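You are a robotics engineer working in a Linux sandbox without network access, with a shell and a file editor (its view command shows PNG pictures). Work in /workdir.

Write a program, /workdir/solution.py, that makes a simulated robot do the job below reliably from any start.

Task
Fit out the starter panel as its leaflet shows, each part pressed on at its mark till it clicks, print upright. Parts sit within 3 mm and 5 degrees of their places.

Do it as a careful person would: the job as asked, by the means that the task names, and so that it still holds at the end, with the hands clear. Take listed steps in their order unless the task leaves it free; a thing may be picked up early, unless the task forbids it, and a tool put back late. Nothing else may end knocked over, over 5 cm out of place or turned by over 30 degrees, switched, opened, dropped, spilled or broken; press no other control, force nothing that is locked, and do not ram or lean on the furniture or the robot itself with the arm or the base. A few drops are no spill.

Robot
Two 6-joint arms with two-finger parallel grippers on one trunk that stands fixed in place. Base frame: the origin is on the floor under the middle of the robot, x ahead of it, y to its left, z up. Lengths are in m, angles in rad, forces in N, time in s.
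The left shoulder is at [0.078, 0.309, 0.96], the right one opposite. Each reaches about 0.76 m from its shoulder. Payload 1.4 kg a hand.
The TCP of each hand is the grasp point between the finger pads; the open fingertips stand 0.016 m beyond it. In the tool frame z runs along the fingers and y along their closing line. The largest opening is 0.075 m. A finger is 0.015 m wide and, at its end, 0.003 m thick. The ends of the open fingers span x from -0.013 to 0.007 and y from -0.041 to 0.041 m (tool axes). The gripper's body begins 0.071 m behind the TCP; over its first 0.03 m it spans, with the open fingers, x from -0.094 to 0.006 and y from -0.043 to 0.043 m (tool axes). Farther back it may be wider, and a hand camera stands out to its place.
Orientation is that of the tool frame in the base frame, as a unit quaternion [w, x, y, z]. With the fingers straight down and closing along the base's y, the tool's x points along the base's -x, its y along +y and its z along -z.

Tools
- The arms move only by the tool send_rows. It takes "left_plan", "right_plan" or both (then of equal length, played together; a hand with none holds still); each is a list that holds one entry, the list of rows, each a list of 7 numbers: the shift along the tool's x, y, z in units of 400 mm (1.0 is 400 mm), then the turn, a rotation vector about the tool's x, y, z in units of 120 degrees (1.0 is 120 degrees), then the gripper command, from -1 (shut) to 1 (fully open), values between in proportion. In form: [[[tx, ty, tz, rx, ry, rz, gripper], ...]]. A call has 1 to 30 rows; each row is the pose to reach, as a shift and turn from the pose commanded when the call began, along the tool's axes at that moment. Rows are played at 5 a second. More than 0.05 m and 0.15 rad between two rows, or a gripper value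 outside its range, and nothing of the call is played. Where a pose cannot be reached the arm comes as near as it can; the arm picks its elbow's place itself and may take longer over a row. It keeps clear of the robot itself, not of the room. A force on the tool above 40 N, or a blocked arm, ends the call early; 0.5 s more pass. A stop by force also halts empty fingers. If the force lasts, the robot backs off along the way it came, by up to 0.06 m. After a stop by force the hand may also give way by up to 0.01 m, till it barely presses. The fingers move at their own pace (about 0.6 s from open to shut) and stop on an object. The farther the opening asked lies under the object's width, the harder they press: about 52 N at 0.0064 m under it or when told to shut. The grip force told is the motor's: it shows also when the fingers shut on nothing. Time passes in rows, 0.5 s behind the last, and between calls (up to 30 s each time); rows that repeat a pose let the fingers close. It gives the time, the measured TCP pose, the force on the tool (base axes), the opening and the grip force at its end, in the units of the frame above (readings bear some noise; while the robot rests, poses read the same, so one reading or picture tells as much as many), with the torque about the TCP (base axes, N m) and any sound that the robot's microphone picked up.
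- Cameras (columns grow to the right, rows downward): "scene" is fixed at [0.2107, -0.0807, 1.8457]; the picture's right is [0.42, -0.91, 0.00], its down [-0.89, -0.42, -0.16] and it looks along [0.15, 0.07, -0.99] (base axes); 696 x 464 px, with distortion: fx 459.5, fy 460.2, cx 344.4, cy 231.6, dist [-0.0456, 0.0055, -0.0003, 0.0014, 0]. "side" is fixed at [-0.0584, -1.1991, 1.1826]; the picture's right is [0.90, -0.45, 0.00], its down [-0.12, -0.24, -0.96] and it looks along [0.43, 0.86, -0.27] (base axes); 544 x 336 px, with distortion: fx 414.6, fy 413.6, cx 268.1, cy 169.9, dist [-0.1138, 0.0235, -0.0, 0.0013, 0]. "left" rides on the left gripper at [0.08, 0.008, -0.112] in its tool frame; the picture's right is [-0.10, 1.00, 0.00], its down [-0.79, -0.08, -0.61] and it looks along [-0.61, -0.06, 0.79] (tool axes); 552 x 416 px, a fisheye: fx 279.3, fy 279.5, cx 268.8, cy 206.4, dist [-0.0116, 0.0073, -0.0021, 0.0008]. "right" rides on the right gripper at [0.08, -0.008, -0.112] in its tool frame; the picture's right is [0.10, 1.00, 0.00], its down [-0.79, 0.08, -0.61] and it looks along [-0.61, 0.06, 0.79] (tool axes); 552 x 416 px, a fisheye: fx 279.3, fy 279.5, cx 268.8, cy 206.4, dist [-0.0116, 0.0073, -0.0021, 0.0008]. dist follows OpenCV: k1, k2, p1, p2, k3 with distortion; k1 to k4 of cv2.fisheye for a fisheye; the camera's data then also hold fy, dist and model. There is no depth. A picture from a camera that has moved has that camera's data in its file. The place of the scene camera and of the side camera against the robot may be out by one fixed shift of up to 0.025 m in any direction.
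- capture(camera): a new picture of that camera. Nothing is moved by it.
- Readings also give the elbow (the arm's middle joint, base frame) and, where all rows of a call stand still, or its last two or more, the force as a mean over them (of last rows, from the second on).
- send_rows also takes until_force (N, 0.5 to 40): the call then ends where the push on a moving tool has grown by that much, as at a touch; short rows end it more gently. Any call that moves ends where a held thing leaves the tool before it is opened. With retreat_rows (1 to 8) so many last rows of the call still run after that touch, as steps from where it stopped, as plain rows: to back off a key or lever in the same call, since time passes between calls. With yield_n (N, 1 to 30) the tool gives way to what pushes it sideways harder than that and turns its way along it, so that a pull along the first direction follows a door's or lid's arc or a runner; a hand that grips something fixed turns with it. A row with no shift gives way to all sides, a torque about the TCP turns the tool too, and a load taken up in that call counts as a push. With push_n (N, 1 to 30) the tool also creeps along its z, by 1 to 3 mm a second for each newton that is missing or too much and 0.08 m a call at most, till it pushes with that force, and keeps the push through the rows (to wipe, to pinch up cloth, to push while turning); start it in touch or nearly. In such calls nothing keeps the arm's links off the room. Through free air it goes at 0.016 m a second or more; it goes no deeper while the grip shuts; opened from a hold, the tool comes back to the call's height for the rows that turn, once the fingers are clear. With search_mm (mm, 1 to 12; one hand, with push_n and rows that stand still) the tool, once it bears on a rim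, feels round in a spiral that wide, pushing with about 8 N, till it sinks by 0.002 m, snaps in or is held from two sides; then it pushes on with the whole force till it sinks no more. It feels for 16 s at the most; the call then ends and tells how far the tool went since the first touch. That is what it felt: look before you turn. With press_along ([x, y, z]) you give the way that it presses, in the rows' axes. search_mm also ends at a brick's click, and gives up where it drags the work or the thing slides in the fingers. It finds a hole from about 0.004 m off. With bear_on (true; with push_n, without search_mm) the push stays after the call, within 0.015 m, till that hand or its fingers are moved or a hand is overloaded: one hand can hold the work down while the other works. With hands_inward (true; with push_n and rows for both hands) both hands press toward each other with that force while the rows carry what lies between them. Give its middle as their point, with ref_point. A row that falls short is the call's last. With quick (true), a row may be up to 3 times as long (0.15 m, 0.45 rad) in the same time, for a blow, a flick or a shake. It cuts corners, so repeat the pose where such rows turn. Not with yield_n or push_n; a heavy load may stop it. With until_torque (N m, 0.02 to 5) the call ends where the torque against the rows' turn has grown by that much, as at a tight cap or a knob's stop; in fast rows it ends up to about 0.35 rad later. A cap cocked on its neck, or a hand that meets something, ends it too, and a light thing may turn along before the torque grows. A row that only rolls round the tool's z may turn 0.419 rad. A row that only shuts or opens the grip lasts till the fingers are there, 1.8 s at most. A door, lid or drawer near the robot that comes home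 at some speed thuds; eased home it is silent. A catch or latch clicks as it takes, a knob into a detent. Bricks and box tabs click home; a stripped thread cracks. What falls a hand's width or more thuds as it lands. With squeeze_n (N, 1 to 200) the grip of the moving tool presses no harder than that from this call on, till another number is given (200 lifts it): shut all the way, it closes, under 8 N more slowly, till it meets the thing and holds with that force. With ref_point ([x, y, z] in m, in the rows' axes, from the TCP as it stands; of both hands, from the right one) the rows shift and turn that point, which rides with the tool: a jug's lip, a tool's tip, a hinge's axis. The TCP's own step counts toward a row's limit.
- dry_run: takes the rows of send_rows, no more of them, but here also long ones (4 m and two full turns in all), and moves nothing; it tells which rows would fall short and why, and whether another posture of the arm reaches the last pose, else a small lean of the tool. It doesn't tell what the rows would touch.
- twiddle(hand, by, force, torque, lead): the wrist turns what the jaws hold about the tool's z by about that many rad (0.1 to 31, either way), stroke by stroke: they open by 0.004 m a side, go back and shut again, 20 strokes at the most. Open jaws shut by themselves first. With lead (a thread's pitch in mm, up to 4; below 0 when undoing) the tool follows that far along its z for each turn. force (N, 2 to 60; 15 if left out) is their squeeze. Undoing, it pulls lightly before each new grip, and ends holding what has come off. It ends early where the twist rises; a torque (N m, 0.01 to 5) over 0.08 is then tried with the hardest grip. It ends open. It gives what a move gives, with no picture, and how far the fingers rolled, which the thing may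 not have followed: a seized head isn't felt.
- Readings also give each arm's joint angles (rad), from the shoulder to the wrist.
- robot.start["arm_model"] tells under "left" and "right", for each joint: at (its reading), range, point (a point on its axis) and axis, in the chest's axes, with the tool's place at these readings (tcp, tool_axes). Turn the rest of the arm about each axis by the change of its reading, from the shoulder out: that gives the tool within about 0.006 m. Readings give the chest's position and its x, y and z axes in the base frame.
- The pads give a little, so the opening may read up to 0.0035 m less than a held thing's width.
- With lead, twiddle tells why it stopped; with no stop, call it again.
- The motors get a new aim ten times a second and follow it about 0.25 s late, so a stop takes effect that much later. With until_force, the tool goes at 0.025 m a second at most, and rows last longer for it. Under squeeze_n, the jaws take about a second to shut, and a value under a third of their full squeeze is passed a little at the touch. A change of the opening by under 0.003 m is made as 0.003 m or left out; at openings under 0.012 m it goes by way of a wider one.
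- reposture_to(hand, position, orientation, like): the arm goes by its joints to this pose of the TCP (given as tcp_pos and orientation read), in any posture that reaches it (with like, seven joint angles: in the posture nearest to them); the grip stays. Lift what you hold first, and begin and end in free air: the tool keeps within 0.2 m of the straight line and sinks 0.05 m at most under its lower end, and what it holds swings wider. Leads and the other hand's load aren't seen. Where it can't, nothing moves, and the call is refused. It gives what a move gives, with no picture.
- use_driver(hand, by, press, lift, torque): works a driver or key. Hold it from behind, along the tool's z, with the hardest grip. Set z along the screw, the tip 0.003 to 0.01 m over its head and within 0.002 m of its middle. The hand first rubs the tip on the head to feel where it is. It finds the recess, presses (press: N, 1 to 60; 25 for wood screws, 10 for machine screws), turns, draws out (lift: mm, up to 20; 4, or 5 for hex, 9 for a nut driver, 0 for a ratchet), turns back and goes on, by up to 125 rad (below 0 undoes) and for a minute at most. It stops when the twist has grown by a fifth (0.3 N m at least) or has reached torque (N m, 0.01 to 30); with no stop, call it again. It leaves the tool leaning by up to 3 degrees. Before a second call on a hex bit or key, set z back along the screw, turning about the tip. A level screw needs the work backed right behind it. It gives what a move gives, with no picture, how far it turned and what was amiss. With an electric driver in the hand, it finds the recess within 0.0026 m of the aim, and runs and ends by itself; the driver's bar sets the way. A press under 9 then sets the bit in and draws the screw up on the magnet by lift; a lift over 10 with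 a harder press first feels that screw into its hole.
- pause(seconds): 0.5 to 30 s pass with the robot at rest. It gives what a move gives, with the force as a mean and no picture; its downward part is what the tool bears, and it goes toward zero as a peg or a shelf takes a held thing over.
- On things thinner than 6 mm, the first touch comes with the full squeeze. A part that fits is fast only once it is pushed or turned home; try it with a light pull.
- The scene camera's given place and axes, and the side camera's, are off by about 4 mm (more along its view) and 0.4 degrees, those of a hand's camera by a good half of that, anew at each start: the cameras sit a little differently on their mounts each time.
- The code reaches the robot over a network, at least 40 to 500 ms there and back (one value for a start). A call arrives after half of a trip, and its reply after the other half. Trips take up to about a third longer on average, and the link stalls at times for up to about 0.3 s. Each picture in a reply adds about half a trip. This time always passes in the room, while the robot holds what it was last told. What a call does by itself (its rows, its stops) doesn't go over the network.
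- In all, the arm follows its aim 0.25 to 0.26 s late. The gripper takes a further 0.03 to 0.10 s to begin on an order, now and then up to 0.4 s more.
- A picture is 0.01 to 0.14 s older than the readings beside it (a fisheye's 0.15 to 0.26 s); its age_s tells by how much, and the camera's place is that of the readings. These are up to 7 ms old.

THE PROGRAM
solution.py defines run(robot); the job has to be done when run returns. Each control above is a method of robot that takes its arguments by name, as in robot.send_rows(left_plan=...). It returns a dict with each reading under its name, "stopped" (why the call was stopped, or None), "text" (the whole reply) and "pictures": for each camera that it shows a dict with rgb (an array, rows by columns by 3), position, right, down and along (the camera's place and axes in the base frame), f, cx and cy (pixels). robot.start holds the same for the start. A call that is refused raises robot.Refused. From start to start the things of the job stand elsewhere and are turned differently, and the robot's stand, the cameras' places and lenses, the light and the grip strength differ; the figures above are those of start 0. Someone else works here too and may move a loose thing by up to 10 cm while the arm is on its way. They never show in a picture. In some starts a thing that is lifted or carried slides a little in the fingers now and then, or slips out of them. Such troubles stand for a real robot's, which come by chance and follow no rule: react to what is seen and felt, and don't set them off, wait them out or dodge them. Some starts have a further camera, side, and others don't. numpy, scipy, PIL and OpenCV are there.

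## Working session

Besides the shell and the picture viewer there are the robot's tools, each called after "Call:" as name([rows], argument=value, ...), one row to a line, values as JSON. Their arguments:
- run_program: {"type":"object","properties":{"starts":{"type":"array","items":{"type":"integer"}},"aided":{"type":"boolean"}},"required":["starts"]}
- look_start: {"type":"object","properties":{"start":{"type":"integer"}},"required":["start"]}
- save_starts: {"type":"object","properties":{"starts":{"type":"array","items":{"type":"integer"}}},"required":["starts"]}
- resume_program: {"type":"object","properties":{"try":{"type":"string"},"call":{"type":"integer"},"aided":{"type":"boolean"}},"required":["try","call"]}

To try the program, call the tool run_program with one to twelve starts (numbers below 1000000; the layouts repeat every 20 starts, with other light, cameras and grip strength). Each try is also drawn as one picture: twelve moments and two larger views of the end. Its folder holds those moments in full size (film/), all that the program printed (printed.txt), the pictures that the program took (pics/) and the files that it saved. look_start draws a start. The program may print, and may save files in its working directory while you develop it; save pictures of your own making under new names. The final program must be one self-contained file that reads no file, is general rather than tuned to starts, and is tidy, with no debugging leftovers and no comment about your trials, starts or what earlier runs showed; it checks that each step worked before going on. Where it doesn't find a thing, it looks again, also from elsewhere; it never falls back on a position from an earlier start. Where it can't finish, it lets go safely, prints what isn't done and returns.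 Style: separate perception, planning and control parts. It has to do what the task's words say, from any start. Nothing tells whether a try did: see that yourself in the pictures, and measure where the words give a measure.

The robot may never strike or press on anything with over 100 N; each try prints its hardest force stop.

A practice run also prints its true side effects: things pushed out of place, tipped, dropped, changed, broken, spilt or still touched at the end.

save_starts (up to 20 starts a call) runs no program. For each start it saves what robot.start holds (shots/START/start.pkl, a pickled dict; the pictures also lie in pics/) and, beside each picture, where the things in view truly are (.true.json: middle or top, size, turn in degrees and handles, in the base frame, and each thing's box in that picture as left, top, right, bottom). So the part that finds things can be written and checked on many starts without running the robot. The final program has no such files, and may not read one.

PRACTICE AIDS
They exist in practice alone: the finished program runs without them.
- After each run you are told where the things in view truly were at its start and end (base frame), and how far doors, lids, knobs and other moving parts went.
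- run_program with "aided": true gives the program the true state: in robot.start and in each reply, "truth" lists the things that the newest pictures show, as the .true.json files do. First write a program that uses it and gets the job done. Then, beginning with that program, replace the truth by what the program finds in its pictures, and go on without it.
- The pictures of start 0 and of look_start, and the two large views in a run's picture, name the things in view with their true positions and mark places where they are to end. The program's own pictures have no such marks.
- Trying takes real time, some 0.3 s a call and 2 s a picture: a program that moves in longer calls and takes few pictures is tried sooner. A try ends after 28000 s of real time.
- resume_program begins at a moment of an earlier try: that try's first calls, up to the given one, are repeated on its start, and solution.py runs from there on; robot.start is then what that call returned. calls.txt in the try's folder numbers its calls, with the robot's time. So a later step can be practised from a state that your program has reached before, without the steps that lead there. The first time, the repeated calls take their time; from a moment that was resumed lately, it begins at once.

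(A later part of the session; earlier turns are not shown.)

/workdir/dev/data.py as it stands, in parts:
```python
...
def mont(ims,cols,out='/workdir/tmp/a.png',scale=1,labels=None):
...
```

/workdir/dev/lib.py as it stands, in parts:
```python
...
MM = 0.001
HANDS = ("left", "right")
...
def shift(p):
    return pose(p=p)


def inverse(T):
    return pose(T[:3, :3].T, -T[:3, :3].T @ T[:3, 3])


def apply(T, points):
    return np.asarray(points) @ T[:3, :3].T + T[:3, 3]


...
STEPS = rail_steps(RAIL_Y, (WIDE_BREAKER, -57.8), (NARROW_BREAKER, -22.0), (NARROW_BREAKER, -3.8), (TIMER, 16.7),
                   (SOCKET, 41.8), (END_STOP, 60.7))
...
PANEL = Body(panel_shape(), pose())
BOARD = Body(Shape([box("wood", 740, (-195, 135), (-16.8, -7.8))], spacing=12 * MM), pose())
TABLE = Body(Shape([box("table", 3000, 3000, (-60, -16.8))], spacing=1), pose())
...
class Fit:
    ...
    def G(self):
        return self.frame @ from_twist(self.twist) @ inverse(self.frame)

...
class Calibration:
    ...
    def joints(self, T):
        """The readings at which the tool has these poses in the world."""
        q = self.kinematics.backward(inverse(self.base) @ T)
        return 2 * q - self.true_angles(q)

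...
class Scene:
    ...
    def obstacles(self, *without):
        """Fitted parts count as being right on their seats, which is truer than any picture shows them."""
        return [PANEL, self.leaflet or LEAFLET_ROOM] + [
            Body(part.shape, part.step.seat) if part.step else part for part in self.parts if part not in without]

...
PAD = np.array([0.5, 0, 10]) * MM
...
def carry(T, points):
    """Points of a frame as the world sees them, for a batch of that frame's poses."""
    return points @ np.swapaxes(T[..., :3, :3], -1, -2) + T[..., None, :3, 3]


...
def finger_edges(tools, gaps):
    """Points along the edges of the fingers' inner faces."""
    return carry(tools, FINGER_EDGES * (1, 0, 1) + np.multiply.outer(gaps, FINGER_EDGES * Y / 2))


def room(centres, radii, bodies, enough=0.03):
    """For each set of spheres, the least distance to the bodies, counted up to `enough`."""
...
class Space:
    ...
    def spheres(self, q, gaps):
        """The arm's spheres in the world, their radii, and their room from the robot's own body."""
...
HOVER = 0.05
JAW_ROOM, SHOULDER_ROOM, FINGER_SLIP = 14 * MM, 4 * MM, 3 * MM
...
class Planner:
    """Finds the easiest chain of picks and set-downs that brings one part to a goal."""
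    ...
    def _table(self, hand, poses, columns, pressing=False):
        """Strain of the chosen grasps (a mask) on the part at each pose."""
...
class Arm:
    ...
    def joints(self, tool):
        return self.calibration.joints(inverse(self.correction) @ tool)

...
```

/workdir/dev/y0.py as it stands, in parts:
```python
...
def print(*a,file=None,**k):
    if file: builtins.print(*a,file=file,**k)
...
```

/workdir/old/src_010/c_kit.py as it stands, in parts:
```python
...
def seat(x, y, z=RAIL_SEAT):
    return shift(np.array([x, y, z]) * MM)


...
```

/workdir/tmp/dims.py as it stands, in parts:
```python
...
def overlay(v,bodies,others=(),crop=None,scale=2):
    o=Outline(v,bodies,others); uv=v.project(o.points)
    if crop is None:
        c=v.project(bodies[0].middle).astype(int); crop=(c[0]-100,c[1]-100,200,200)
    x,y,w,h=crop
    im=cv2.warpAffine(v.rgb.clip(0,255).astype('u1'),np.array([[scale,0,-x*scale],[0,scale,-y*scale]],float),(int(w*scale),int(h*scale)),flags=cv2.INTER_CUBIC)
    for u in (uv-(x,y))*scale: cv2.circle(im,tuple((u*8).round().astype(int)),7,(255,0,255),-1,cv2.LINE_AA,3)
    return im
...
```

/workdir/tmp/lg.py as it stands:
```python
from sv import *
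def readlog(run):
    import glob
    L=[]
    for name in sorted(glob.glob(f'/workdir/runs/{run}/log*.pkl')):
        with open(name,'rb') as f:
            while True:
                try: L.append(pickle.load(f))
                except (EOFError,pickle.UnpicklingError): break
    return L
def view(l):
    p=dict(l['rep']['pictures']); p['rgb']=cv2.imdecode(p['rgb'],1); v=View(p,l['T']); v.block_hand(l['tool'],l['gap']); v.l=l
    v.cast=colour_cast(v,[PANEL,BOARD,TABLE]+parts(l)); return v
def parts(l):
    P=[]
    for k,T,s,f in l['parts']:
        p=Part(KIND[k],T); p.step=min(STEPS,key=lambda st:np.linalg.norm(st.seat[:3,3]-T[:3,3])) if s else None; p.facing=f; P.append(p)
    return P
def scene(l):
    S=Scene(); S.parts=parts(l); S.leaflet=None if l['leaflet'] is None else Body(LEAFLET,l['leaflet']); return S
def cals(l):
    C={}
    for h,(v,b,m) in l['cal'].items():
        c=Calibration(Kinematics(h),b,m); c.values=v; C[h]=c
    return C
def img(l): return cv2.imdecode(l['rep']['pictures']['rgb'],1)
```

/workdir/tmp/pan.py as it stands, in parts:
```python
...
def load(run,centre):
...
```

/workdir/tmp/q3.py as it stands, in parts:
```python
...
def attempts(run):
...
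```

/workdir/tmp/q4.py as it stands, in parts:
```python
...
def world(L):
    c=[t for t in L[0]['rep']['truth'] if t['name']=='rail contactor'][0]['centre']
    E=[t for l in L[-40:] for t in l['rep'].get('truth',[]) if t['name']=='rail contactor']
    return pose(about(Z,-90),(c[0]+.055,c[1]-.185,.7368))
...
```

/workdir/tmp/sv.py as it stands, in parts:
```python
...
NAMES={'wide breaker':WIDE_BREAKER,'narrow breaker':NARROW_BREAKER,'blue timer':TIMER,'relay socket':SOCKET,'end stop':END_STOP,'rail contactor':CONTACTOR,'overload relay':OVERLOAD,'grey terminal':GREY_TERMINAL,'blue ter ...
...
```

View /workdir/tmp/a.png

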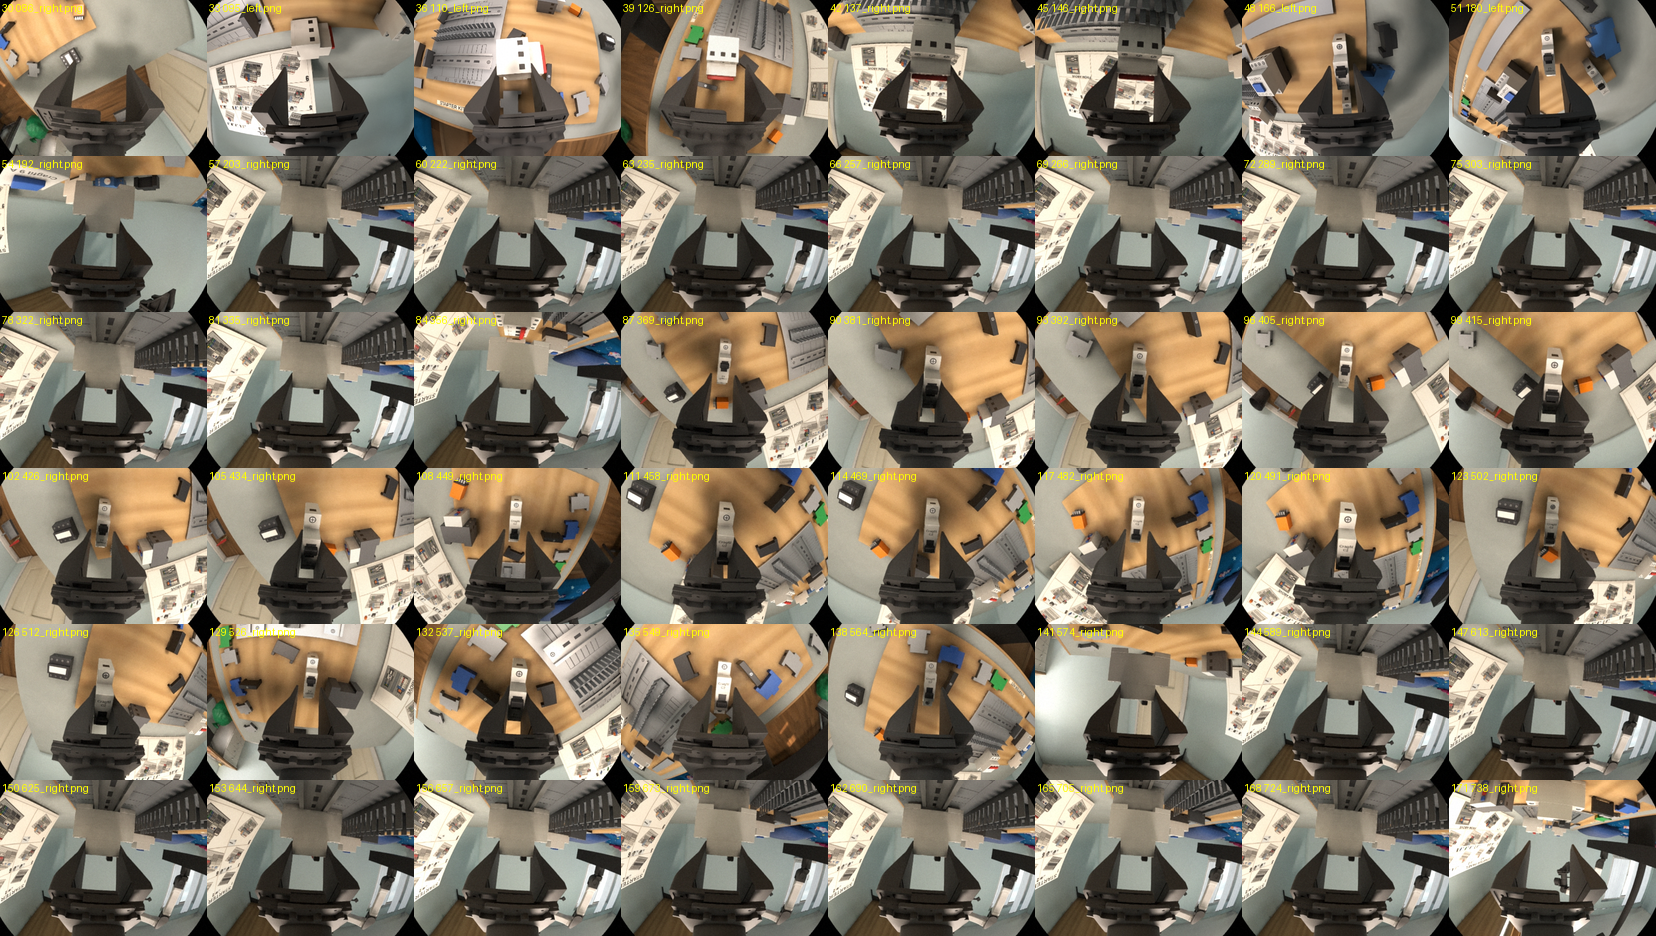

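```bash
cd /workdir/tmp && cat q3.py; grep -E "^STEP|SETBACK|then" ../runs/025_start136/out.txt | sed -e 's/^.*SETBACK/  SETBACK/; s/^.*   then/   then/; s/  */ /g' | cut -c1-170 | head -24
```

```text
import sys,re,pickle,numpy as np
def vec(s): return np.array(s.split(),float)
def attempts(run):
    A=[]; cur=None; n=0
    for l in open(run+'/out.txt'):
        m=re.search(r'#(\d+)',l)
        if m: n=int(m.group(1))
        m=re.search(r"load \['([\d.]+)",l)
        if m: lm=float(m.group(1))
        if l.startswith('STEP'): w=l.split(); step=int(w[1]); hand='L' if ' left ' in l else 'R'; cur=None; k=0
        m=re.search(r'then True (\S+) .* z \[(.*?)\]',l)
        if m: z=vec(m.group(2))
        m=re.search(r'goal \[(.*?)\] leeway (\S+)',l)
        if m: goal=vec(m.group(1)); lee=float(m.group(2))
        m=re.search(r' at \[(.*?)\] ([\d.]+)$',l)
        if m and not l.startswith('STEP'): at=float(m.group(2)); atv=vec(m.group(1))
        m=re.search(r' low \[(.*?)\]',l)
        if m: cur=dict(run=run,step=step,hand=hand,n=n,z=z,at=at,atv=atv,low=vec(m.group(1)),F=[],ok=False,goal=goal,k=k,lm=lm,lee=lee); A.append(cur); k+=1
        m=re.search(r' F(\d+) \[(.*?)\]',l)
        if m and cur: cur['F'].append(vec(m.group(2)))
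        if 'variant' in l and cur: cur['v']='True' in l
        m=re.search(r'stuck \[(.*?)\] bias (\S+)',l)
        if m and cur: cur['stuck']=vec(m.group(1)); cur['bias']=float(m.group(2))
        if ('click at' in l or 'SEATED' in l) and cur: cur['ok']=True
        m=re.search(r'SEATED.*\[(.*?)\]',l)
        if m and cur: cur['end']=vec(m.group(1))
    return A
def show(a):
    F=a['F']; s=' '.join('%.1f,%.1f,%.0f'%tuple(f[:3]) for f in F)
    print('%2d%s%d #%d z(%.1f,%.1f) g%.1f l%.1f at%.1f m%.2f low %.1f,%.1f,%.0f| %s r(%d,%d,%d) %s'%(a['step'],a['hand'],a['k'],a['n'],*a['z'][:2],a['goal'][0],a['lee'],a['at'],a['lm'],*a['low'][:3],s,*(F[-1] if F else a['low'])[3:],'OK %.1f,%.1f'%tuple(a.get('end',[9,9])[:2]) if a['ok'] else 'no %s b%s'%(a.get('stuck',np.zeros(3))[:3],a.get('bias'))),'BA'[not a.get('v')])
if __name__=='__main__':
    bad='-b' in sys.argv; st=[int(x) for a in sys.argv if a[:2]=='-s' for x in a[2:].split(',')]
    runs=[a for a in sys.argv[1:] if a[0]!='-']
    if '-t' in sys.argv:
        for run in runs:
            A=attempts(run); print(run[-7:],' '.join('%d%s:%d'%(s,[a for a in A if a['step']==s][-1]['hand'],sum(a['step']==s for a in A)) for s in sorted({a['step'] for a in A})))
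    else:
      for run in runs:
        print(run)
        for a in attempts(run):
            if bad and a['ok'] or st and a['step'] not in st: continue
            show(a)
STEP 0 wide breaker left down cost 24.8 at [-187.2 145.3 17.4] up [ 1. -0.2 0. ] z [-0. 0.6 -0.8] pad [ 22. -35.5 23. ] y [0. 0. 1.] # 72 cpu 23 min 2
 then False 20.3 [128.7 -81.4 32.2] z [-0.1 0.7 -0.7]
STEP 0 wide breaker right press cost 16.8 at [162.7 -75. 32.2] up [ 0. -1. 0.] z [-0.7 -0.1 -0.7] pad [ 0. -12.8 56.6] y [-1. -0. -0.] # 100 cpu 26 min 3
 then True 13.0 [-57.8 72. 0.4] z [ 0. 0.7 -0.7]
STEP 1 narrow breaker left down cost 43.8 at [-325.4 -55.2 29.7] up [-0. 0. 1.] z [-0. 0. -1.] pad [ 0. 0. 36.5] y [-1. -0. 0.] # 148 cpu 30 min 5
 then False 43.5 [-285. -45. -7.8] z [ 0. 0. -1.]
STEP 1 narrow breaker right press cost 41.0 at [-286.5 -48.4 29.4] up [ 0. -0. 1.] z [-0.7 0.6 -0.5] pad [ 0. 0. 56.6] y [ 0. -1. -0.] # 169 cpu 34 min 5
 then True 32.1 [-22. 72. 0.4] z [-0.9 0. -0.5]
STEP 2 narrow breaker left down cost 44.4 at [-325.5 64.8 29.7] up [-0. -0. 1.] z [ 0.1 -0. -1. ] pad [ 4.3 0. 56.6] y [ 0. -1. 0.] # 266 cpu 37 min 10
 then False 43.1 [-285. -45. -7.8] z [ 0.1 -0.1 -1. ]
STEP 2 narrow breaker right press cost 40.9 at [-285.2 -48.1 29.3] up [-0. 0. 1.] z [-0.7 0.6 -0.5] pad [ 0. 0. 56.6] y [ 0. -1. -0.] # 285 cpu 39 min 10
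 then True 33.0 [-3.8 72. 0.4] z [-0.9 -0. -0.5]
STEP 3 timer left down cost 17.0 at [-383.6 10.6 1.8] up [ 1. -0. 0.2] z [-0.4 0.2 -0.9] pad [ 0. 0. 56.3] y [ 0. -1. -0.] # 369 cpu 42 min 14
 then False 15.4 [180. 45. -7.8] z [ 0.7 0.4 -0.6]
STEP 3 timer right press cost 6.6 at [177.7 43.4 27.9] up [0. 0. 1.] z [ 0.3 0.2 -0.9] pad [ 6.4 0. 62.4] y [0. 1. 0.] # 396 cpu 44 min 15
 then True 4.9 [16.7 72. 0.4] z [-0.4 0. -0.9]
STEP 4 relay socket left down cost 17.7 at [-405.2 -82.8 -3.1] up [-1. -0. 0.] z [ 0.6 0.1 -0.8] pad [-4. 0. 13.2] y [0. 1. 0.] # 444 cpu 49 min 17
 then False 15.8 [165. -75. -7.8] z [ 0.3 0.7 -0.6]
STEP 4 relay socket right press cost 6.6 at [163.4 -75. 6.8] up [-0. 0. 1.] z [-0.1 -0.2 -1. ] pad [ 4. 0. 29.3] y [0. 1. 0.] # 468 cpu 52 min 18
 then True 3.7 [41.8 72. 0.4] z [-0.3 -0. -1. ]
STEP 5 end stop right press cost 5.9 at [215.1 -95.3 9.1] up [ 0. -0. 1.] z [-0.4 -0. -0.9] pad [ 0. 0. 27.9] y [ 0. -1. 0.] # 540 cpu 57 min 21
 then True 4.4 [60.7 72. 0.4] z [-0.4 -0. -0.9]
STEP 6 contactor left press cost 3.4 at [-185.1 -55.2 31.9] up [0. 0. 1.] z [ 0. 0. -1.] pad [ 0. 0. 63.9] y [-1. -0. 0.] # 607 cpu 60 min 24
 then True 2.7 [-61.8 -72. 0.4] z [-0. -0. -1.]
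```

```bash
cd /workdir/tmp && cat > u4.py <<'E'
from lg import *
L=readlog(sys.argv[1]); k=int(sys.argv[2])
print([j['range'] for j in L[0]['rep']['arm_model']['right']['joints']] if 'joints' in L[0]['rep']['arm_model']['right'] else L[0]['rep']['arm_model']['right'].keys())
l=[l for l in L if l.get('step')==k][0]; n=l['n']
while 'T' not in L[n]: n-=1
l=L[n]; S=scene(l); C=cals(l); st=STEPS[k]; part=[p for p in S.loose if p.kind is st.kind][0]
print('leaflet',S.leaflet.T[:3,3],S.leaflet.T[:3,2], S.leaflet.T[:3,0])
P=Planner(C,S.obstacles(part),part); G=P.grasps
for h in HANDS:
    print(h,C[h].values[6:12]*1000,(C[h].base@shift(C[h].kinematics.foot))[:3,3]*1000)
    t=P._table(h,st.seat[None],True,True)[0]; tools=st.seat@G.T; q=C[h].joints(tools); pad=carry(G.T,PAD[None])[:,0]
    ab=tools.copy(); ab[:,2,3]+=HOVER; qa=C[h].joints(ab)
    sel=np.flatnonzero((np.abs(G.T[:,1,1])>.9)&(G.T[:,2,2]<-.3)&(np.abs(pad-np.array(eval(sys.argv[3]))*MM).max(1)<MM))
    for i in sorted(sel,key=lambda i:(G.T[i,1,1]>0,G.T[i,0,2])):
        c,r,own=P.spaces[h].spheres(q[i:i+1],G.width[i:i+1]+JAW_ROOM)
        e=finger_edges(tools[i:i+1],G.width[i:i+1])
        if q[i,2]>.26: print('  z %.2f y %d'%(G.T[i,0,2],round(G.T[i,1,1])),q[i],'up %.2f'%qa[i,2],'cost %.1f'%t[i],'room %.1f'%(1000*room(c,r,P.obstacles)[0]),'leaf %.0f'%(1000*room(c,r,[S.leaflet])[0]),'edge %.1f'%(1000*room(e,.5*MM,P.obstacles)[0]),'slip %.1f'%(1000*room(e-FINGER_SLIP*Z,MM,P.obstacles)[0]))
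E
python u4.py 025_start136 1 "(4.3,0,62.7)"
```

```text
dict_keys(['at', 'range', 'point', 'axis', 'slides', 'tcp', 'tool_axes'])
leaflet [ 0.03  0.21 -0.01] [-0.03  0.5   0.87] [ 1.    0.06 -0.  ]
left [ 6.06 -1.31  8.33  0.93 -4.34 -1.36] [-299.96 -430.57  225.89]
  z 0.26 y -1 [0.37 1.42 0.26 1.35 1.32 1.95] up 0.23 cost inf room 6.2 leaf 30 edge -0.5 slip -1.0
  z 0.38 y -1 [0.33 1.26 0.65 1.09 1.19 1.93] up 0.46 cost inf room 5.5 leaf 30 edge -0.5 slip -1.0
  z 0.50 y -1 [0.3  1.21 0.8  0.94 1.07 1.92] up 0.70 cost inf room 4.6 leaf 30 edge -0.5 slip -1.0
  z 0.61 y -1 [0.27 1.2  0.9  0.82 0.94 1.91] up 0.84 cost inf room 1.6 leaf 30 edge -0.5 slip -1.0
  z 0.71 y -1 [0.25 1.2  0.98 0.71 0.81 1.92] up 0.95 cost inf room -7.0 leaf 30 edge -3.3 slip -5.7
  z 0.79 y -1 [0.23 1.22 1.03 0.58 0.68 1.94] up 1.03 cost inf room -13.1 leaf 30 edge -9.2 slip -12.7
  z 0.87 y -1 [0.21 1.25 1.08 0.45 0.55 1.98] up 1.09 cost inf room -13.1 leaf 30 edge -15.8 slip -18.7
  z 0.61 y 1 [ 0.4   1.26  0.56  1.01  0.97 -1.08] up 0.23 cost inf room 8.7 leaf 30 edge 1.9 slip -1.0
right [ -8.77  -4.18  -8.45  86.75 -32.04 -65.53] [ 303.02 -414.65  219.11]
  z -0.61 y -1 [ 0.47  1.24  0.59  0.88  1.02 -0.93] up 0.24 cost inf room 8.2 leaf 30 edge 2.6 slip 1.8
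  z -0.92 y 1 [ 0.28  1.22  1.27 -0.04  0.5   2.29] up 1.31 cost inf room -6.6 leaf 30 edge -1.4 slip -4.4
  z -0.87 y 1 [0.29 1.19 1.22 0.18 0.61 2.18] up 1.23 cost inf room 5.0 leaf 30 edge 4.7 slip 4.0
  z -0.79 y 1 [0.31 1.16 1.16 0.36 0.73 2.12] up 1.15 cost inf room 6.7 leaf 30 edge 4.4 slip 3.9
  z -0.71 y 1 [0.33 1.14 1.09 0.51 0.86 2.09] up 1.05 cost inf room 9.4 leaf 30 edge 4.3 slip 3.8
  z -0.61 y 1 [0.35 1.14 1.   0.65 0.98 2.07] up 0.94 cost inf room 9.4 leaf 30 edge 4.3 slip 3.8
  z -0.50 y 1 [0.38 1.16 0.88 0.8  1.11 2.07] up 0.78 cost inf room 9.5 leaf 30 edge 4.5 slip 4.0
  z -0.38 y 1 [0.41 1.22 0.7  0.97 1.23 2.08] up 0.52 cost inf room 9.6 leaf 30 edge 4.8 slip 4.3
```

```bash
cd /workdir && python - <<'E'
import json,glob
for s in range(20):
    fs=glob.glob(f'shots/{s}/**/*.true.json',recursive=True)
    T=[t for f in fs for t in (lambda d:d if isinstance(d,list) else d.get('things',d))(json.load(open(f)))]
    c=[t for t in T if 'narrow' in t['name']]
    print(s,sorted({tuple(t['centre']) for t in c}))
E
for r in runs/01[3-9]_* runs/02[25]_*; do [ -f $r/out.txt ] && echo $r $(grep -E "^STEP|then True" $r/out.txt | awk '/^STEP/{s=$2; h=($0~/ left /)?"L":"R"} /then True/{for(i=1;i<=NF;i++) if($i=="True" && $(i+1)>9) printf "%s%s:%s ",s,h,$(i+1)}'); done | grep ":"
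```

```text
0 [(0.438, 0.275, 0.766), (0.558, 0.275, 0.766)]
1 [(0.338, 0.275, 0.766), (0.458, 0.275, 0.766)]
2 [(0.338, 0.275, 0.766), (0.458, 0.275, 0.766)]
3 [(0.338, 0.425, 0.766), (0.458, 0.425, 0.766)]
4 [(0.338, 0.325, 0.766), (0.458, 0.325, 0.766)]
5 [(0.388, 0.375, 0.766), (0.508, 0.375, 0.766)]
6 [(0.388, 0.375, 0.766), (0.508, 0.375, 0.766)]
7 [(0.338, 0.425, 0.766), (0.458, 0.425, 0.766)]
8 [(0.338, 0.325, 0.766), (0.458, 0.325, 0.766)]
9 [(0.338, 0.325, 0.766), (0.458, 0.325, 0.766)]
10 [(0.388, 0.275, 0.766), (0.508, 0.275, 0.766)]
11 [(0.338, 0.325, 0.766), (0.458, 0.325, 0.766)]
12 [(0.338, 0.325, 0.766), (0.458, 0.325, 0.766)]
13 [(0.388, 0.275, 0.766), (0.508, 0.275, 0.766)]
14 [(0.338, 0.375, 0.766), (0.458, 0.375, 0.766)]
15 [(0.438, 0.325, 0.766), (0.558, 0.325, 0.766)]
16 [(0.438, 0.325, 0.766), (0.558, 0.325, 0.766)]
17 [(0.338, 0.375, 0.766), (0.458, 0.375, 0.766)]
18 [(0.388, 0.275, 0.766), (0.508, 0.275, 0.766)]
19 [(0.338, 0.275, 0.766), (0.458, 0.275, 0.766)]
runs/014_start47 15R:9.5
runs/015_start44 9R:11.9 13R:9.4
runs/015_start46 15R:9.3
runs/016_start55 2R:9.6 5R:11.4
runs/016_start56 0R:11.0 1R:46.7 2R:9.1
runs/016_start71 13R:12.2
runs/016_start73 10R:10.8
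runs/022_start61 13R:11.9
runs/022_start64 13R:12.5
runs/022_start66 2L:10.3 4R:10.0 4R:10.3
runs/022_start69 5R:11.8 12R:11.1
runs/022_start70 13R:12.3
runs/022_start72 13R:13.5
runs/022_start76 0R:13.5 1R:37.2 13R:12.0
runs/022_start88 13R:11.7
runs/025_start120 13R:12.2
runs/025_start136 0R:13.0 1R:32.1 2R:33.0
```

```bash
cd /workdir/tmp && cat > u5.py <<'E'
from lg import *
import q3,q4,os
def get(s):
    f='cache_at_%s.pkl'%s
    if os.path.exists(f): return pickle.load(open(f,'rb'))
    L=readlog(s); W=q4.world(L); A=q3.attempts('../runs/'+s)
    for a in A:
        st=STEPS[a['step']]; a['tr']=[]; a['run']=s; h={'L':'left','R':'right'}[a['hand']]; n=a['n']; a['q']=L[n]['q']
        l=L[n]; a['tool']=l['tool']; a['held']=l['parts'][l['load']][1]; a['cal']=l['cal'][h]
        if a['step']==16: continue
        for l in L[n:n+18]:
            r=l['rep']; tr=[t for t in r.get('truth',[]) if NAMES.get(t['name']) is st.kind]
            if not tr: continue
            d,t=min([(apply(inverse(W),t['centre'])-apply(st.seat,st.kind.shape.middle),t) for t in tr],key=lambda x:np.linalg.norm(x[0][:2]))
            if 'T' in l and l['n']>n: break
            a['tr'].append(dict(d=d*1000,yaw=t.get('yaw'),tilt=t.get('tilt'),F=r[h+'_wrist_force'],heard=r.get('heard'),tq=l['tq'],nudge=l.get('nudge'),n=l['n']))
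    pickle.dump(A,open(f,'wb')); return A
def line(a):
    T=a['tr']; free=[t for t in T if not np.any(t['tq'])]; pr=[t for t in T if np.any(t['tq']) and t['nudge']]
    pre=[t for t in T if not np.any(t['tq']) and (not pr or t['n']<pr[0]['n'])]
    f=lambda t:'%.0f,%.0f,%.0f'%tuple(t['d']+(0,0,.3))
    return '%s %2d%s%d #%d z%.1f,%.1f %s b%s | %s > %s | %s t%s y%.0f %s'%(a['run'][9:],a['step'],a['hand'],a['k'],a['n'],*a['z'][:2],'cL' if a['tool'][0,0]<-.3 else 'cR' if a['tool'][0,0]>.3 else 'c-',a.get('bias',''),f(T[0]),f(pre[-1]),' '.join(f(t)+'*'*bool(t['heard']) for t in pr),T[-1]['tilt'],T[-1]['yaw']%180-90,'OK' if a['ok'] else 'no')
if __name__=='__main__':
    runs=[r for r in sorted(os.listdir('../runs')) if r[:3] in sys.argv[1].split(',')]
    A=[a for r in runs for a in get(r)]
    for k in range(5): S=[a['ok'] for a in A if a['k']==k]; print('attempt',k,sum(S),'/',len(S))
    for lo,hi in ((-1,-.65),(-.65,-.45),(-.45,-.25),(-.25,-.08),(-.08,.08),(.08,.3),(.3,1)):
        print((lo,hi),[(h,sum(S),len(S)) for h in 'LR' for S in [[a['ok'] for a in A if a['k']==0 and a['hand']==h and lo<a['z'][0]<=hi and a['step']<14]]])
    for a in A:
        if a['tr'] and not a['ok']: print(line(a))
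E
python u5.py 022,025
```

```text
Traceback (most recent call last):
  File "/workdir/tmp/u5.py", line 25, in <module>
    A=[a for r in runs for a in get(r)]
                                ~~~^^^
  File "/workdir/tmp/u5.py", line 16, in get
    a['tr'].append(dict(d=d*1000,yaw=t.get('yaw'),tilt=t.get('tilt'),F=r[h+'_wrist_force'],heard=r.get('heard'),tq=l['tq'],nudge=l.get('nudge'),n=l['n']))
                                                                       ~^^^^^^^^^^^^^^^^^^
KeyError: 'right_wrist_force'
```

```bash
cd /workdir/tmp && sed -i "s/F=r\[h+'_wrist_force'\]/F=r.get(h+'_wrist_force')/" u5.py && python u5.py 022,025
```

```text
Traceback (most recent call last):
  File "/workdir/tmp/u5.py", line 25, in <module>
    A=[a for r in runs for a in get(r)]
                                ~~~^^^
  File "/workdir/tmp/u5.py", line 8, in get
    st=STEPS[a['step']]; a['tr']=[]; a['run']=s; h={'L':'left','R':'right'}[a['hand']]; n=a['n']; a['q']=L[n]['q']
                                                                                                         ~~~~^^^^^
KeyError: 'q'
```

```bash
cd /workdir/tmp && sed -i "s/n=a\['n'\]; a\['q'\]=L\[n\]\['q'\]/n=a['n']\n        while 'q' not in L[n]: n-=1\n        a['q']=L[n]['q']/" u5.py && python u5.py 022,025 2>&1 | tail -90
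```

```text
attempt 0 200 / 243
attempt 1 28 / 40
attempt 2 5 / 11
attempt 3 2 / 6
attempt 4 0 / 4
(-1, -0.65) [('L', 0, 0), ('R', 3, 12)]
(-0.65, -0.45) [('L', 0, 0), ('R', 5, 13)]
(-0.45, -0.25) [('L', 0, 0), ('R', 22, 35)]
(-0.25, -0.08) [('L', 1, 1), ('R', 16, 17)]
(-0.08, 0.08) [('L', 70, 74), ('R', 11, 11)]
(0.08, 0.3) [('L', 34, 34), ('R', 2, 2)]
(0.3, 1) [('L', 3, 3), ('R', 0, 0)]
61 13R0 #861 z-0.7,0.0 cL b0.0 | 0,3,12 > 0,-1,9 | 5,-0,1 5,-0,-0 5,-0,-0 5,-0,-0 t1 y0 no
61 13R1 #892 z-0.7,0.0 cL b-4.0 | 0,2,10 > 0,-0,8 | 3,-0,-0 3,-0,-0 3,-0,-0 3,-0,-0 t1 y0 no
61 13R2 #911 z-0.7,0.0 cL b-4.0 | 1,1,12 > 1,-1,9 | 4,-0,-0 4,-0,-0 4,-0,-0 4,-0,-0 t0 y0 no
61 13R3 #938 z-0.7,0.0 cL b-4.0 | 0,2,12 > 0,-0,9 | 3,-0,1 3,-0,-0 3,-0,-0 3,-0,-0 t1 y0 no
61 13R4 #966 z-0.7,0.0 cL b-4.0 | 1,2,11 > 1,3,9 | 3,-0,1 3,-0,-0 3,-0,-0 3,-0,-0 t0 y1 no
62  9R0 #562 z-0.5,0.0 cL b0.0 | -1,2,10 > 1,-0,7 | 2,-0,5 2,-0,2 2,-0,0 2,-0,0 t1 y1 no
62 10R0 #616 z-0.4,0.0 cL b0.0 | -0,2,10 > -0,-0,7 | 6,-0,0 t2 y0 no
62 14R0 #862 z-0.0,0.0 cR b0.0 | -0,1,10 > 2,2,5 | 2,2,5 1,2,5 1,2,5 1,2,5 t1 y-1 no
64 13R0 #898 z-0.7,0.0 cL b0.0 | 1,2,11 > 1,-0,8 | 4,-0,-0 4,-0,-0 4,-0,-0 4,-0,-0 t1 y0 no
64 14R0 #961 z0.0,0.0 c- b0.0 | -1,0,9 > 2,-2,5 | 2,-2,5 2,-2,5 1,-2,5 1,-2,5 t1 y0 no
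66  4R0 #450 z-0.6,0.0 cR b0.0 | 2,1,10 > 2,-0,5 | 7,-0,0 7,-0,0 7,-0,0 7,-0,0 t0 y0 no
66  4R1 #470 z-0.6,0.0 cR b-4.0 | 1,1,10 > 1,1,9 | 3,-3,7 3,-3,7 4,-3,7 4,-3,7 t0 y0 no
66  4R2 #497 z-0.6,0.0 cR b-4.0 | 3,-0,9 > 4,-0,5 | 4,-0,0 4,-0,0 4,-0,0 4,-0,0 t0 y0 no
66  4R3 #524 z-0.6,0.0 cR b-4.0 | 1,1,11 > 1,-1,7 | 1,-2,7 1,-2,7 1,-2,7 1,-2,7 t0 y0 no
66  4R4 #548 z-0.6,0.0 cR b-4.0 | 3,2,10 > 1,2,7 | 3,-0,0 3,-0,0 3,-0,0 3,-0,0 t0 y0 no
66  4R0 #587 z-0.6,0.0 cR b0.0 | 2,-0,8 > 1,-0,6 | 7,-0,0 7,-0,0 7,-0,0 7,-0,0 t0 y0 no
66  4R1 #616 z-0.6,0.0 cR b-4.0 | 1,1,8 > 1,-0,4 | 4,-0,0 4,-0,0 4,-0,0 4,-0,0 t1 y0 no
66  4R2 #638 z-0.6,0.0 cR b-4.0 | 3,1,10 > 1,-2,7 | 1,-3,7 0,-3,7 0,-3,7 t0 y0 no
66  5R0 #696 z-0.5,0.0 cL b0.0 | -1,-0,11 > -1,-0,7 | 4,-0,1 4,-0,1 4,-0,1 4,-0,1 t3 y0 no
66  5R1 #726 z-0.5,0.0 cL b-4.0 | -1,-0,9 > -1,2,9 | 2,-0,1 2,-0,1 2,-0,1 2,-0,1 t3 y0 no
66  5R2 #743 z-0.5,0.0 cL b-4.0 | -1,1,12 > -2,1,10 | -1,-3,8 -1,-3,8 -1,-3,8 t2 y1 no
66 15L0 #1479 z0.4,-0.0 cL b0.0 | -4,1,8 > -4,3,9 | -6,-2,7 -6,-2,7 -6,-2,7 -6,-2,7 t1 y1 no
69  0R0 #154 z-0.4,0.0 cR b0.0 | 1,1,10 > 2,1,7 | 4,-0,0 4,-0,0 4,-0,0 4,-0,0 t1 y0 no
69  4R0 #378 z-0.2,-0.0 cL b0.0 | -1,1,9 > -1,1,6 | 3,-0,0 3,-0,0 4,-0,0 4,-0,0 t0 y0 no
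69 13R0 #1003 z-0.4,-0.0 cL b0.0 | 0,1,16 > 0,1,13 | 5,-5,8 t3 y0 no
70 15R0 #1059 z-0.1,-0.0 cL b0.0 | -1,1,11 > -1,0,9 | 1,-2,7 1,-2,7 1,-2,7 0,-2,7 t2 y0 no
72  5R0 #317 z-0.4,-0.0 cL b0.0 | -1,1,10 > -1,-0,8 | 4,-0,1 4,-0,-0 4,-0,-0 4,-0,-0 t2 y0 no
72 13R0 #792 z-0.7,-0.0 cL b0.0 | 0,2,11 > 1,-0,7 | 1,-0,3 2,-0,-0 2,-0,-0 2,-0,-0 t0 y0 no
76  1R0 #179 z-0.9,0.0 cR b0.0 | 1,1,9 > 1,-0,9 | 7,-0,0 7,-0,0 7,-0,0 7,-0,0 t1 y-1 no
76  3R0 #380 z-0.4,0.0 cL b0.0 | 0,-0,10 > 0,-0,8 | 4,-0,-0 4,-0,-0 4,-0,-0 4,-0,-0 t1 y0 no
76 13R0 #1021 z-0.7,0.0 cL b0.0 | 0,1,10 > 0,-0,7 | 3,-0,-0 3,-0,-0 3,-0,-0 3,-0,-0 t0 y0 no
76 15R0 #1150 z-0.2,-0.0 cL b0.0 | 0,-8,9 > -1,-10,8 | 1,-9,7 1,-9,7 1,-9,7 1,-9,7 t2 y0 no
83  4L0 #287 z-0.0,0.0 cL b0.0 | -1,-0,10 > -1,3,8 | -1,3,7 -1,2,7 -1,2,7 -1,2,7 t1 y0 no
83 14R0 #893 z0.0,0.3 c- b0.0 | -1,2,10 > 2,4,6 | -0,0,1 -0,0,1 -0,0,1 -0,0,1 t2 y0 no
85  4R0 #326 z-0.4,0.0 cL b0.0 | 0,1,10 > 1,-0,4 | 5,-0,0 5,-0,0 5,-0,0 5,-0,0 t0 y0 no
85 11L0 #830 z-0.0,0.0 cL b | -1,1,11 > -3,-1,50 |  t0 y0 no
85 11L0 #874 z-0.0,-0.0 cL b0.0 | 0,1,11 > -2,2,8 | -2,-0,0 -2,-0,0 -2,-0,0 -2,-0,0 t1 y-1 no
88  4R0 #325 z-0.3,-0.0 cL b0.0 | -30,-45,10 > -30,-47,8 | -25,-46,0 -25,-46,0 -25,-46,0 -25,-46,0 t0 y0 no
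88 13R0 #952 z-0.7,0.0 cL b0.0 | -29,-44,10 > -29,-46,8 | -28,-46,4 -26,-46,-0 -26,-46,-0 -26,-46,-0 t0 y0 no
88 13R1 #971 z-0.7,0.0 cL b-4.0 | -30,-44,11 > -30,-45,9 | -28,-46,4 -27,-46,-0 -27,-46,-0 -27,-46,-0 t1 y0 no
88 13R2 #991 z-0.7,0.0 cL b-4.0 | -28,-45,9 > -28,-46,8 | -24,-46,-0 -25,-46,-0 -25,-46,-0 -25,-46,-0 t1 y0 no
88 13R3 #1010 z-0.7,0.0 cL b-4.0 | -30,-45,11 > -29,-45,9 | -28,-46,4 -26,-46,-0 -26,-46,-0 -26,-46,-0 t0 y-1 no
88 13R4 #1035 z-0.7,0.0 cL b-4.0 | -30,-43,11 > -28,-46,8 | -25,-46,-0 -25,-46,-0 -25,-46,-0 -25,-46,-0 t1 y0 no
120  0R0 #208 z-0.5,-0.0 cL b0.0 | -0,3,11 > 1,4,16 | 7,1,1 7,1,1 8,1,0 8,1,0 t2 y0 no
120  1R0 #330 z-0.4,0.0 cL b0.0 | 0,1,8 > 1,3,11 | 6,1,0 6,1,0 6,1,0 6,1,0 t1 y1 no
120  1R0 #381 z-0.6,0.0 cL b0.0 | 0,1,9 > 0,2,10 | 6,-0,0 6,-0,0 6,-0,0 6,-0,0 t2 y0 no
120  2R0 #476 z-0.4,0.0 cL b0.0 | 1,1,9 > -1,3,13 | 3,-2,7 3,-2,7 3,-2,7 3,-2,6 t0 y1 no
120  3R0 #598 z-0.3,-0.0 cL b0.0 | -1,1,7 > -1,3,14 | 2,-2,7 2,-2,7 2,-2,7 2,-2,7 t2 y1 no
120  3R1 #634 z-0.3,-0.0 cL b0.0 | -1,4,13 > -1,5,12 | 3,2,1 3,2,1 3,1,1 4,1,1 t2 y1 no
120  7R0 #904 z-0.4,-0.0 cL b0.0 | 1,2,10 > 1,1,8 |  t4 y-1 no
120  7R1 #931 z-0.4,-0.0 cL b0.0 | 1,2,10 > 1,1,8 | 1,1,7 1,1,4 1,1,2 1,1,2 t3 y-1 no
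120  8R0 #1114 z-0.6,0.0 cL b0.0 | 13,-4,11 > 14,-3,9 | 19,-5,0 20,-5,0 20,-5,0 20,-5,0 t1 y3 no
120 10R0 #1300 z-0.6,0.0 cL b0.0 | 2,-4,0 > 2,-4,0 | 2,-4,0 2,-4,0 2,-4,0 2,-4,0 t0 y3 no
120 10R1 #1328 z-0.6,0.0 cL b-4.0 | 2,-4,0 > 2,-4,0 | 2,-4,0 2,-5,0 2,-5,0 2,-5,0 t0 y3 no
120 13R0 #1646 z-0.7,-0.0 cL b0.0 | 13,-1,11 > 12,-2,9 | 16,-2,1 16,-2,-0 16,-2,-0 16,-2,-0 t2 y3 no
120 14R0 #1948 z-0.1,-0.0 cR b0.0 | 2,2,11 > 2,2,6 | 3,0,5 3,0,5 3,0,5 3,0,5 t0 y0 no
120 14R1 #1967 z-0.1,-0.0 cR b0.0 | 1,2,10 > 1,4,5 | 1,4,5 1,4,5 1,4,5 1,4,5 t0 y0 no
120 14R2 #1991 z-0.1,-0.0 cR b0.0 | 3,1,10 > 4,2,5 | 4,2,5 4,2,5 4,2,5 4,2,5 t0 y0 no
120 14R3 #2012 z-0.1,-0.0 cR b0.0 | 1,0,9 > 1,0,5 | 1,0,5 1,0,5 1,0,5 1,0,5 t1 y0 no
120 14R4 #2034 z-0.1,-0.0 cR b0.0 | 3,2,9 > 4,2,5 | 4,2,5 4,2,5 4,2,5 4,2,5 t1 y0 no
136  1R0 #202 z-0.9,0.0 cR b0.0 | 3,1,7 > 3,-0,5 | 6,-1,0 6,-0,0 6,-0,0 6,-0,0 t1 y-1 no
136  1R1 #230 z-0.9,0.0 cR b-4.0 | 3,2,8 > 3,1,7 | 3,-1,0 3,-1,0 3,-0,0 3,-0,0 t0 y-1 no
136  2R0 #309 z-0.9,-0.0 cR b0.0 | 1,-0,8 > 1,-0,8 | 6,-0,0 6,-0,0 6,-0,0 6,-0,0 t1 y-1 no
136  2R1 #334 z-0.9,-0.0 cR b-4.0 | 1,1,9 > 1,-0,8 | 3,-1,0 3,-1,0 3,-1,0 3,-0,0 t0 y0 no
136  4R0 #500 z-0.3,-0.0 cL b0.0 | -1,1,11 > 0,-1,7 | 4,-0,0 4,-1,0 4,-1,0 4,-1,0 t0 y0 no
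136  5R0 #563 z-0.4,-0.0 cL b0.0 | -2,1,10 > -1,-1,9 | 3,-1,1 3,-1,1 3,-1,1 3,-0,1 t1 y-1 no
```

```bash
cd /workdir/tmp && cat > u6.py <<'E'
from lg import *
L=readlog(sys.argv[1]); ims=[]; lab=[]
for n in map(int,sys.argv[2].split(',')):
    while 'T' not in L[n]: n+=1
    l=L[n]; v=view(l); P=parts(l)
    ims.append(overlay(v,[PANEL,BOARD]+P,[TABLE],(0,0,552,416),1)); lab.append('%d m%.2f'%(n,l['match']))
mont(ims,3,labels=lab)
E
python u6.py 025_start120 1001,1009,1671,1932,1948,2070; sed -n '/STEP 14 contact block right press cost 4.5 at .414/,/low/p' ../runs/025_start120/out.txt | sed 's/  */ /g' | cut -c1-150;  sed -n '/STEP 14 contact block right press cost 4.7/,/low/p' ../runs/025_start120/out.txt | sed 's/  */ /g' | cut -c1-150; grep -h -B3 -A3 RELOC ../runs/022_start88/out.txt | sed 's/  */ /g' | cut -c1-150
```

```text
STEP 14 contact block right press cost 4.5 at [414.6 29.6 -0.3] up [0. 0. 1.] z [ 0. 0.1 -1. ] pad [ 0. 0. 19.3] y [ 0. -1. -0.] # 1921 cpu 434 min 71
f4.3 #1923 m0.72 e2.4 confirm contact block 0.78 moved 0.7 0.9
f1.3 1.4 #1925 m0.72 e1.0 confirm contact block 0.75 moved 0.7 0.6
f2.7 2.7 2.9 2.3 2.3 2.5 gap 45.4 of 46.0
f1.2 #1933 m0.76 e1.4 load ['0.82', '0.82', '0.82'] [-1.4 0.4 -1.1 0.4 6.5 0.8]
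 then True 3.4 [-61.8 -72. 74.4] z [-0.1 -0. -1. ]
f2.8 #1936 m0.38 e0.0 load ['0.80', '0.80', '0.80'] [ 0.1 -0. -0.1 -2.3 -0.7 -1.3]
 confirm contactor 0.25 moved 1.0 1.5
 goal [ 0.2 0.4 0. 0. 0. -4.1] leeway inf
f1.8 1.8 #1938 m0.45 e0.0 at [ 1.5 1. 0.4 1.6 -0.9 -3. ] 1.8
f1.7 1.0 2.1 1.0 1.3 0.9 1.0 0.8 #1946 m0.46 e0.0 at [-0.3 0.9 2. 7.2 3.1 -2.9] 0.8
0.8 #1947 m0.43 e0.0 at [-0.3 0.9 2. 7.2 3.1 -2.9] 0.8
0.8 #1948 m0.43 e0.0 at [-0.3 0.9 2. 7.2 3.1 -2.9] 0.8
 low [ 0.8 0.5 4.2 0.7 -5.8 -3.2]
STEP 14 contact block right press cost 4.7 at [224.4 -37.6 7.5] up [0. 0. 1.] z [ 0. -0. -1.] pad [ 0. 0. 11.9] y [1. 0. 0.] # 2059 cpu 437 min 76
f3.8 #2061 m0.48 e0.7 confirm contact block 0.69 moved 0.6 0.6
f2.7 2.6 #2063 m0.46 e1.8 confirm contact block 0.66 moved 1.1 0.7
f1.9 1.9 1.6 gap 43.6 of 43.9
f1.1 #2068 m0.47 e0.8 load ['0.69', '0.69', '0.69'] [ -0.9 0.2 -0.4 -1.5 -24.6 5.6]
 then True 4.5 [-61.8 -72. 74.4] z [ 0. -0. -1.]
f0.3 #2071 m0.68 e1.3 load ['0.67', '0.69', '0.69'] [ 0.1 -0. 0.4 -0.3 9.4 -3.6]
 confirm contactor 0.58 moved 0.3 0.7
 goal [-0.2 0.2 0. 0. 0. 1.3] leeway inf
f1.2 1.2 #2073 m0.70 e1.0 at [ 0.6 -1.1 0.5 -0.3 -2.1 -5.9] 1.4
f5.1 5.5 2.7 0.4 #2077 m0.71 e1.4 at [ 0.5 -0.8 -1. 8.8 5.2 -3. ] 0.8
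0.6 #2078 m0.71 e0.6 at [ 0.3 -0.6 -0.4 10.5 5.9 -3.1] 0.7
 low [ 0.4 -0.7 1.9 4. 2. -3.5]
```

View /workdir/tmp/a.png

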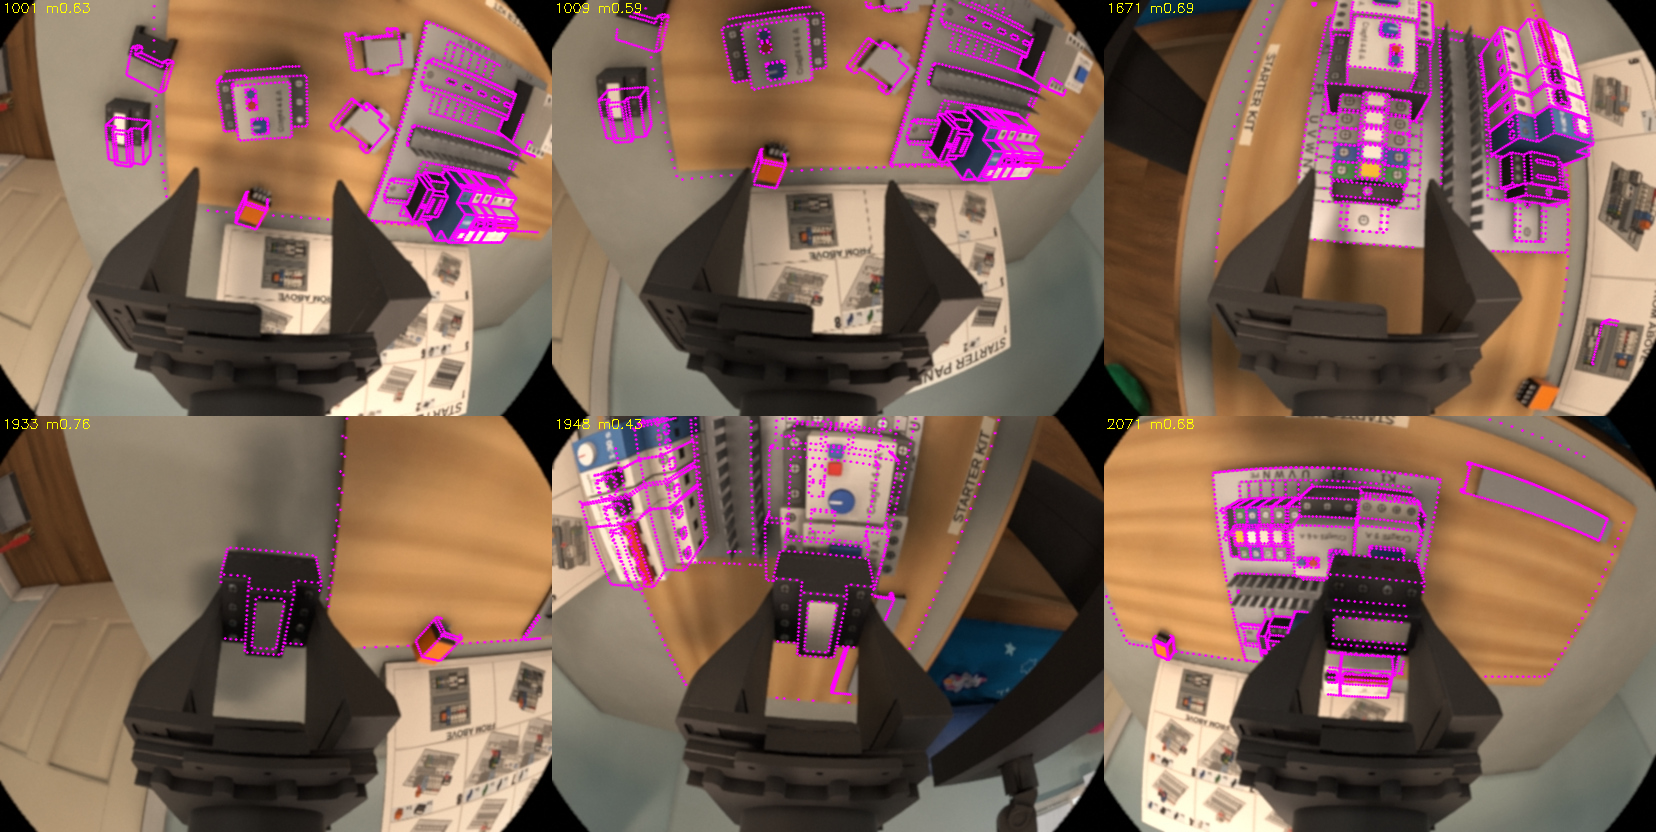

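```bash
cd /workdir/tmp && grep -c "RELOCATE" ../runs/0[12]*/out.txt | grep -v ":0"; cat > u7.py <<'E'
from lg import *
import os
# drift of the first fitted wide breaker, and of parts that stay loose on the board
for s in sys.argv[1:]:
    try: L=readlog(s)
    except Exception as e: print(s,e); continue
    if not L or 'truth' not in L[0]['rep']: continue
    tr={}
    for l in L:
        for t in l['rep'].get('truth',[]):
            if t['name'] in('wide breaker','orange relay','black contact block','green terminal'): tr.setdefault(t['name'],[]).append((l['n'],*t['centre'],t['yaw']))
    w=np.array(tr['wide breaker']); w=w[np.abs(w[:,3]-.774)<.0006]
    if len(w)<60: continue
    w=w[40:]; d=w[:,[1,2,4]]-w[0,[1,2,4]]; d[:,:2]*=1000
    j=np.flatnonzero(np.abs(np.diff(d,axis=0)).max(1)>1.5)
    if np.abs(d).max()>1.5:
        print(s,'end',d[-1],'jumps',w[j,0].astype(int)[:8])
        if len(j):
          for k in ('orange relay','black contact block','green terminal'):
            o=np.array(tr[k]); a=o[o[:,0]<=w[j[0],0]][-1]; b=o[o[:,0]>w[j[-1],0]]
            if len(b): print('    ',k,a[1:],((b[0]-a)[1:]*(1000,1000,1000,1)).round())
E
python u7.py $(ls ../runs | grep -E "^01[4-9]|^02[0125]") 2>&1 | tail -40
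```

```text
../runs/016_start54/out.txt:2
../runs/016_start55/out.txt:2
../runs/016_start56/out.txt:2
../runs/016_start57/out.txt:2
../runs/016_start58/out.txt:2
../runs/016_start59/out.txt:2
../runs/016_start60/out.txt:2
../runs/016_start63/out.txt:2
../runs/016_start65/out.txt:2
../runs/016_start68/out.txt:2
../runs/016_start71/out.txt:2
../runs/016_start73/out.txt:2
../runs/025_start120/out.txt:2
022_start61 end [-1.  2.  0.] jumps []
022_start66 end [0. 2. 0.] jumps []
025_start120 end [-10.  -5.   3.] jumps [940]
     orange relay [  0.61  -0.31   0.74 -20.  ] [ 0.  0.  0. -1.]
     black contact block [ 0.52 -0.46  0.74 -7.  ] [0. 0. 0. 0.]
     green terminal [ 0.35 -0.29  0.73 -6.  ] [ 0.  0.  0. -2.]
025_start136 end [0. 2. 0.] jumps []
```

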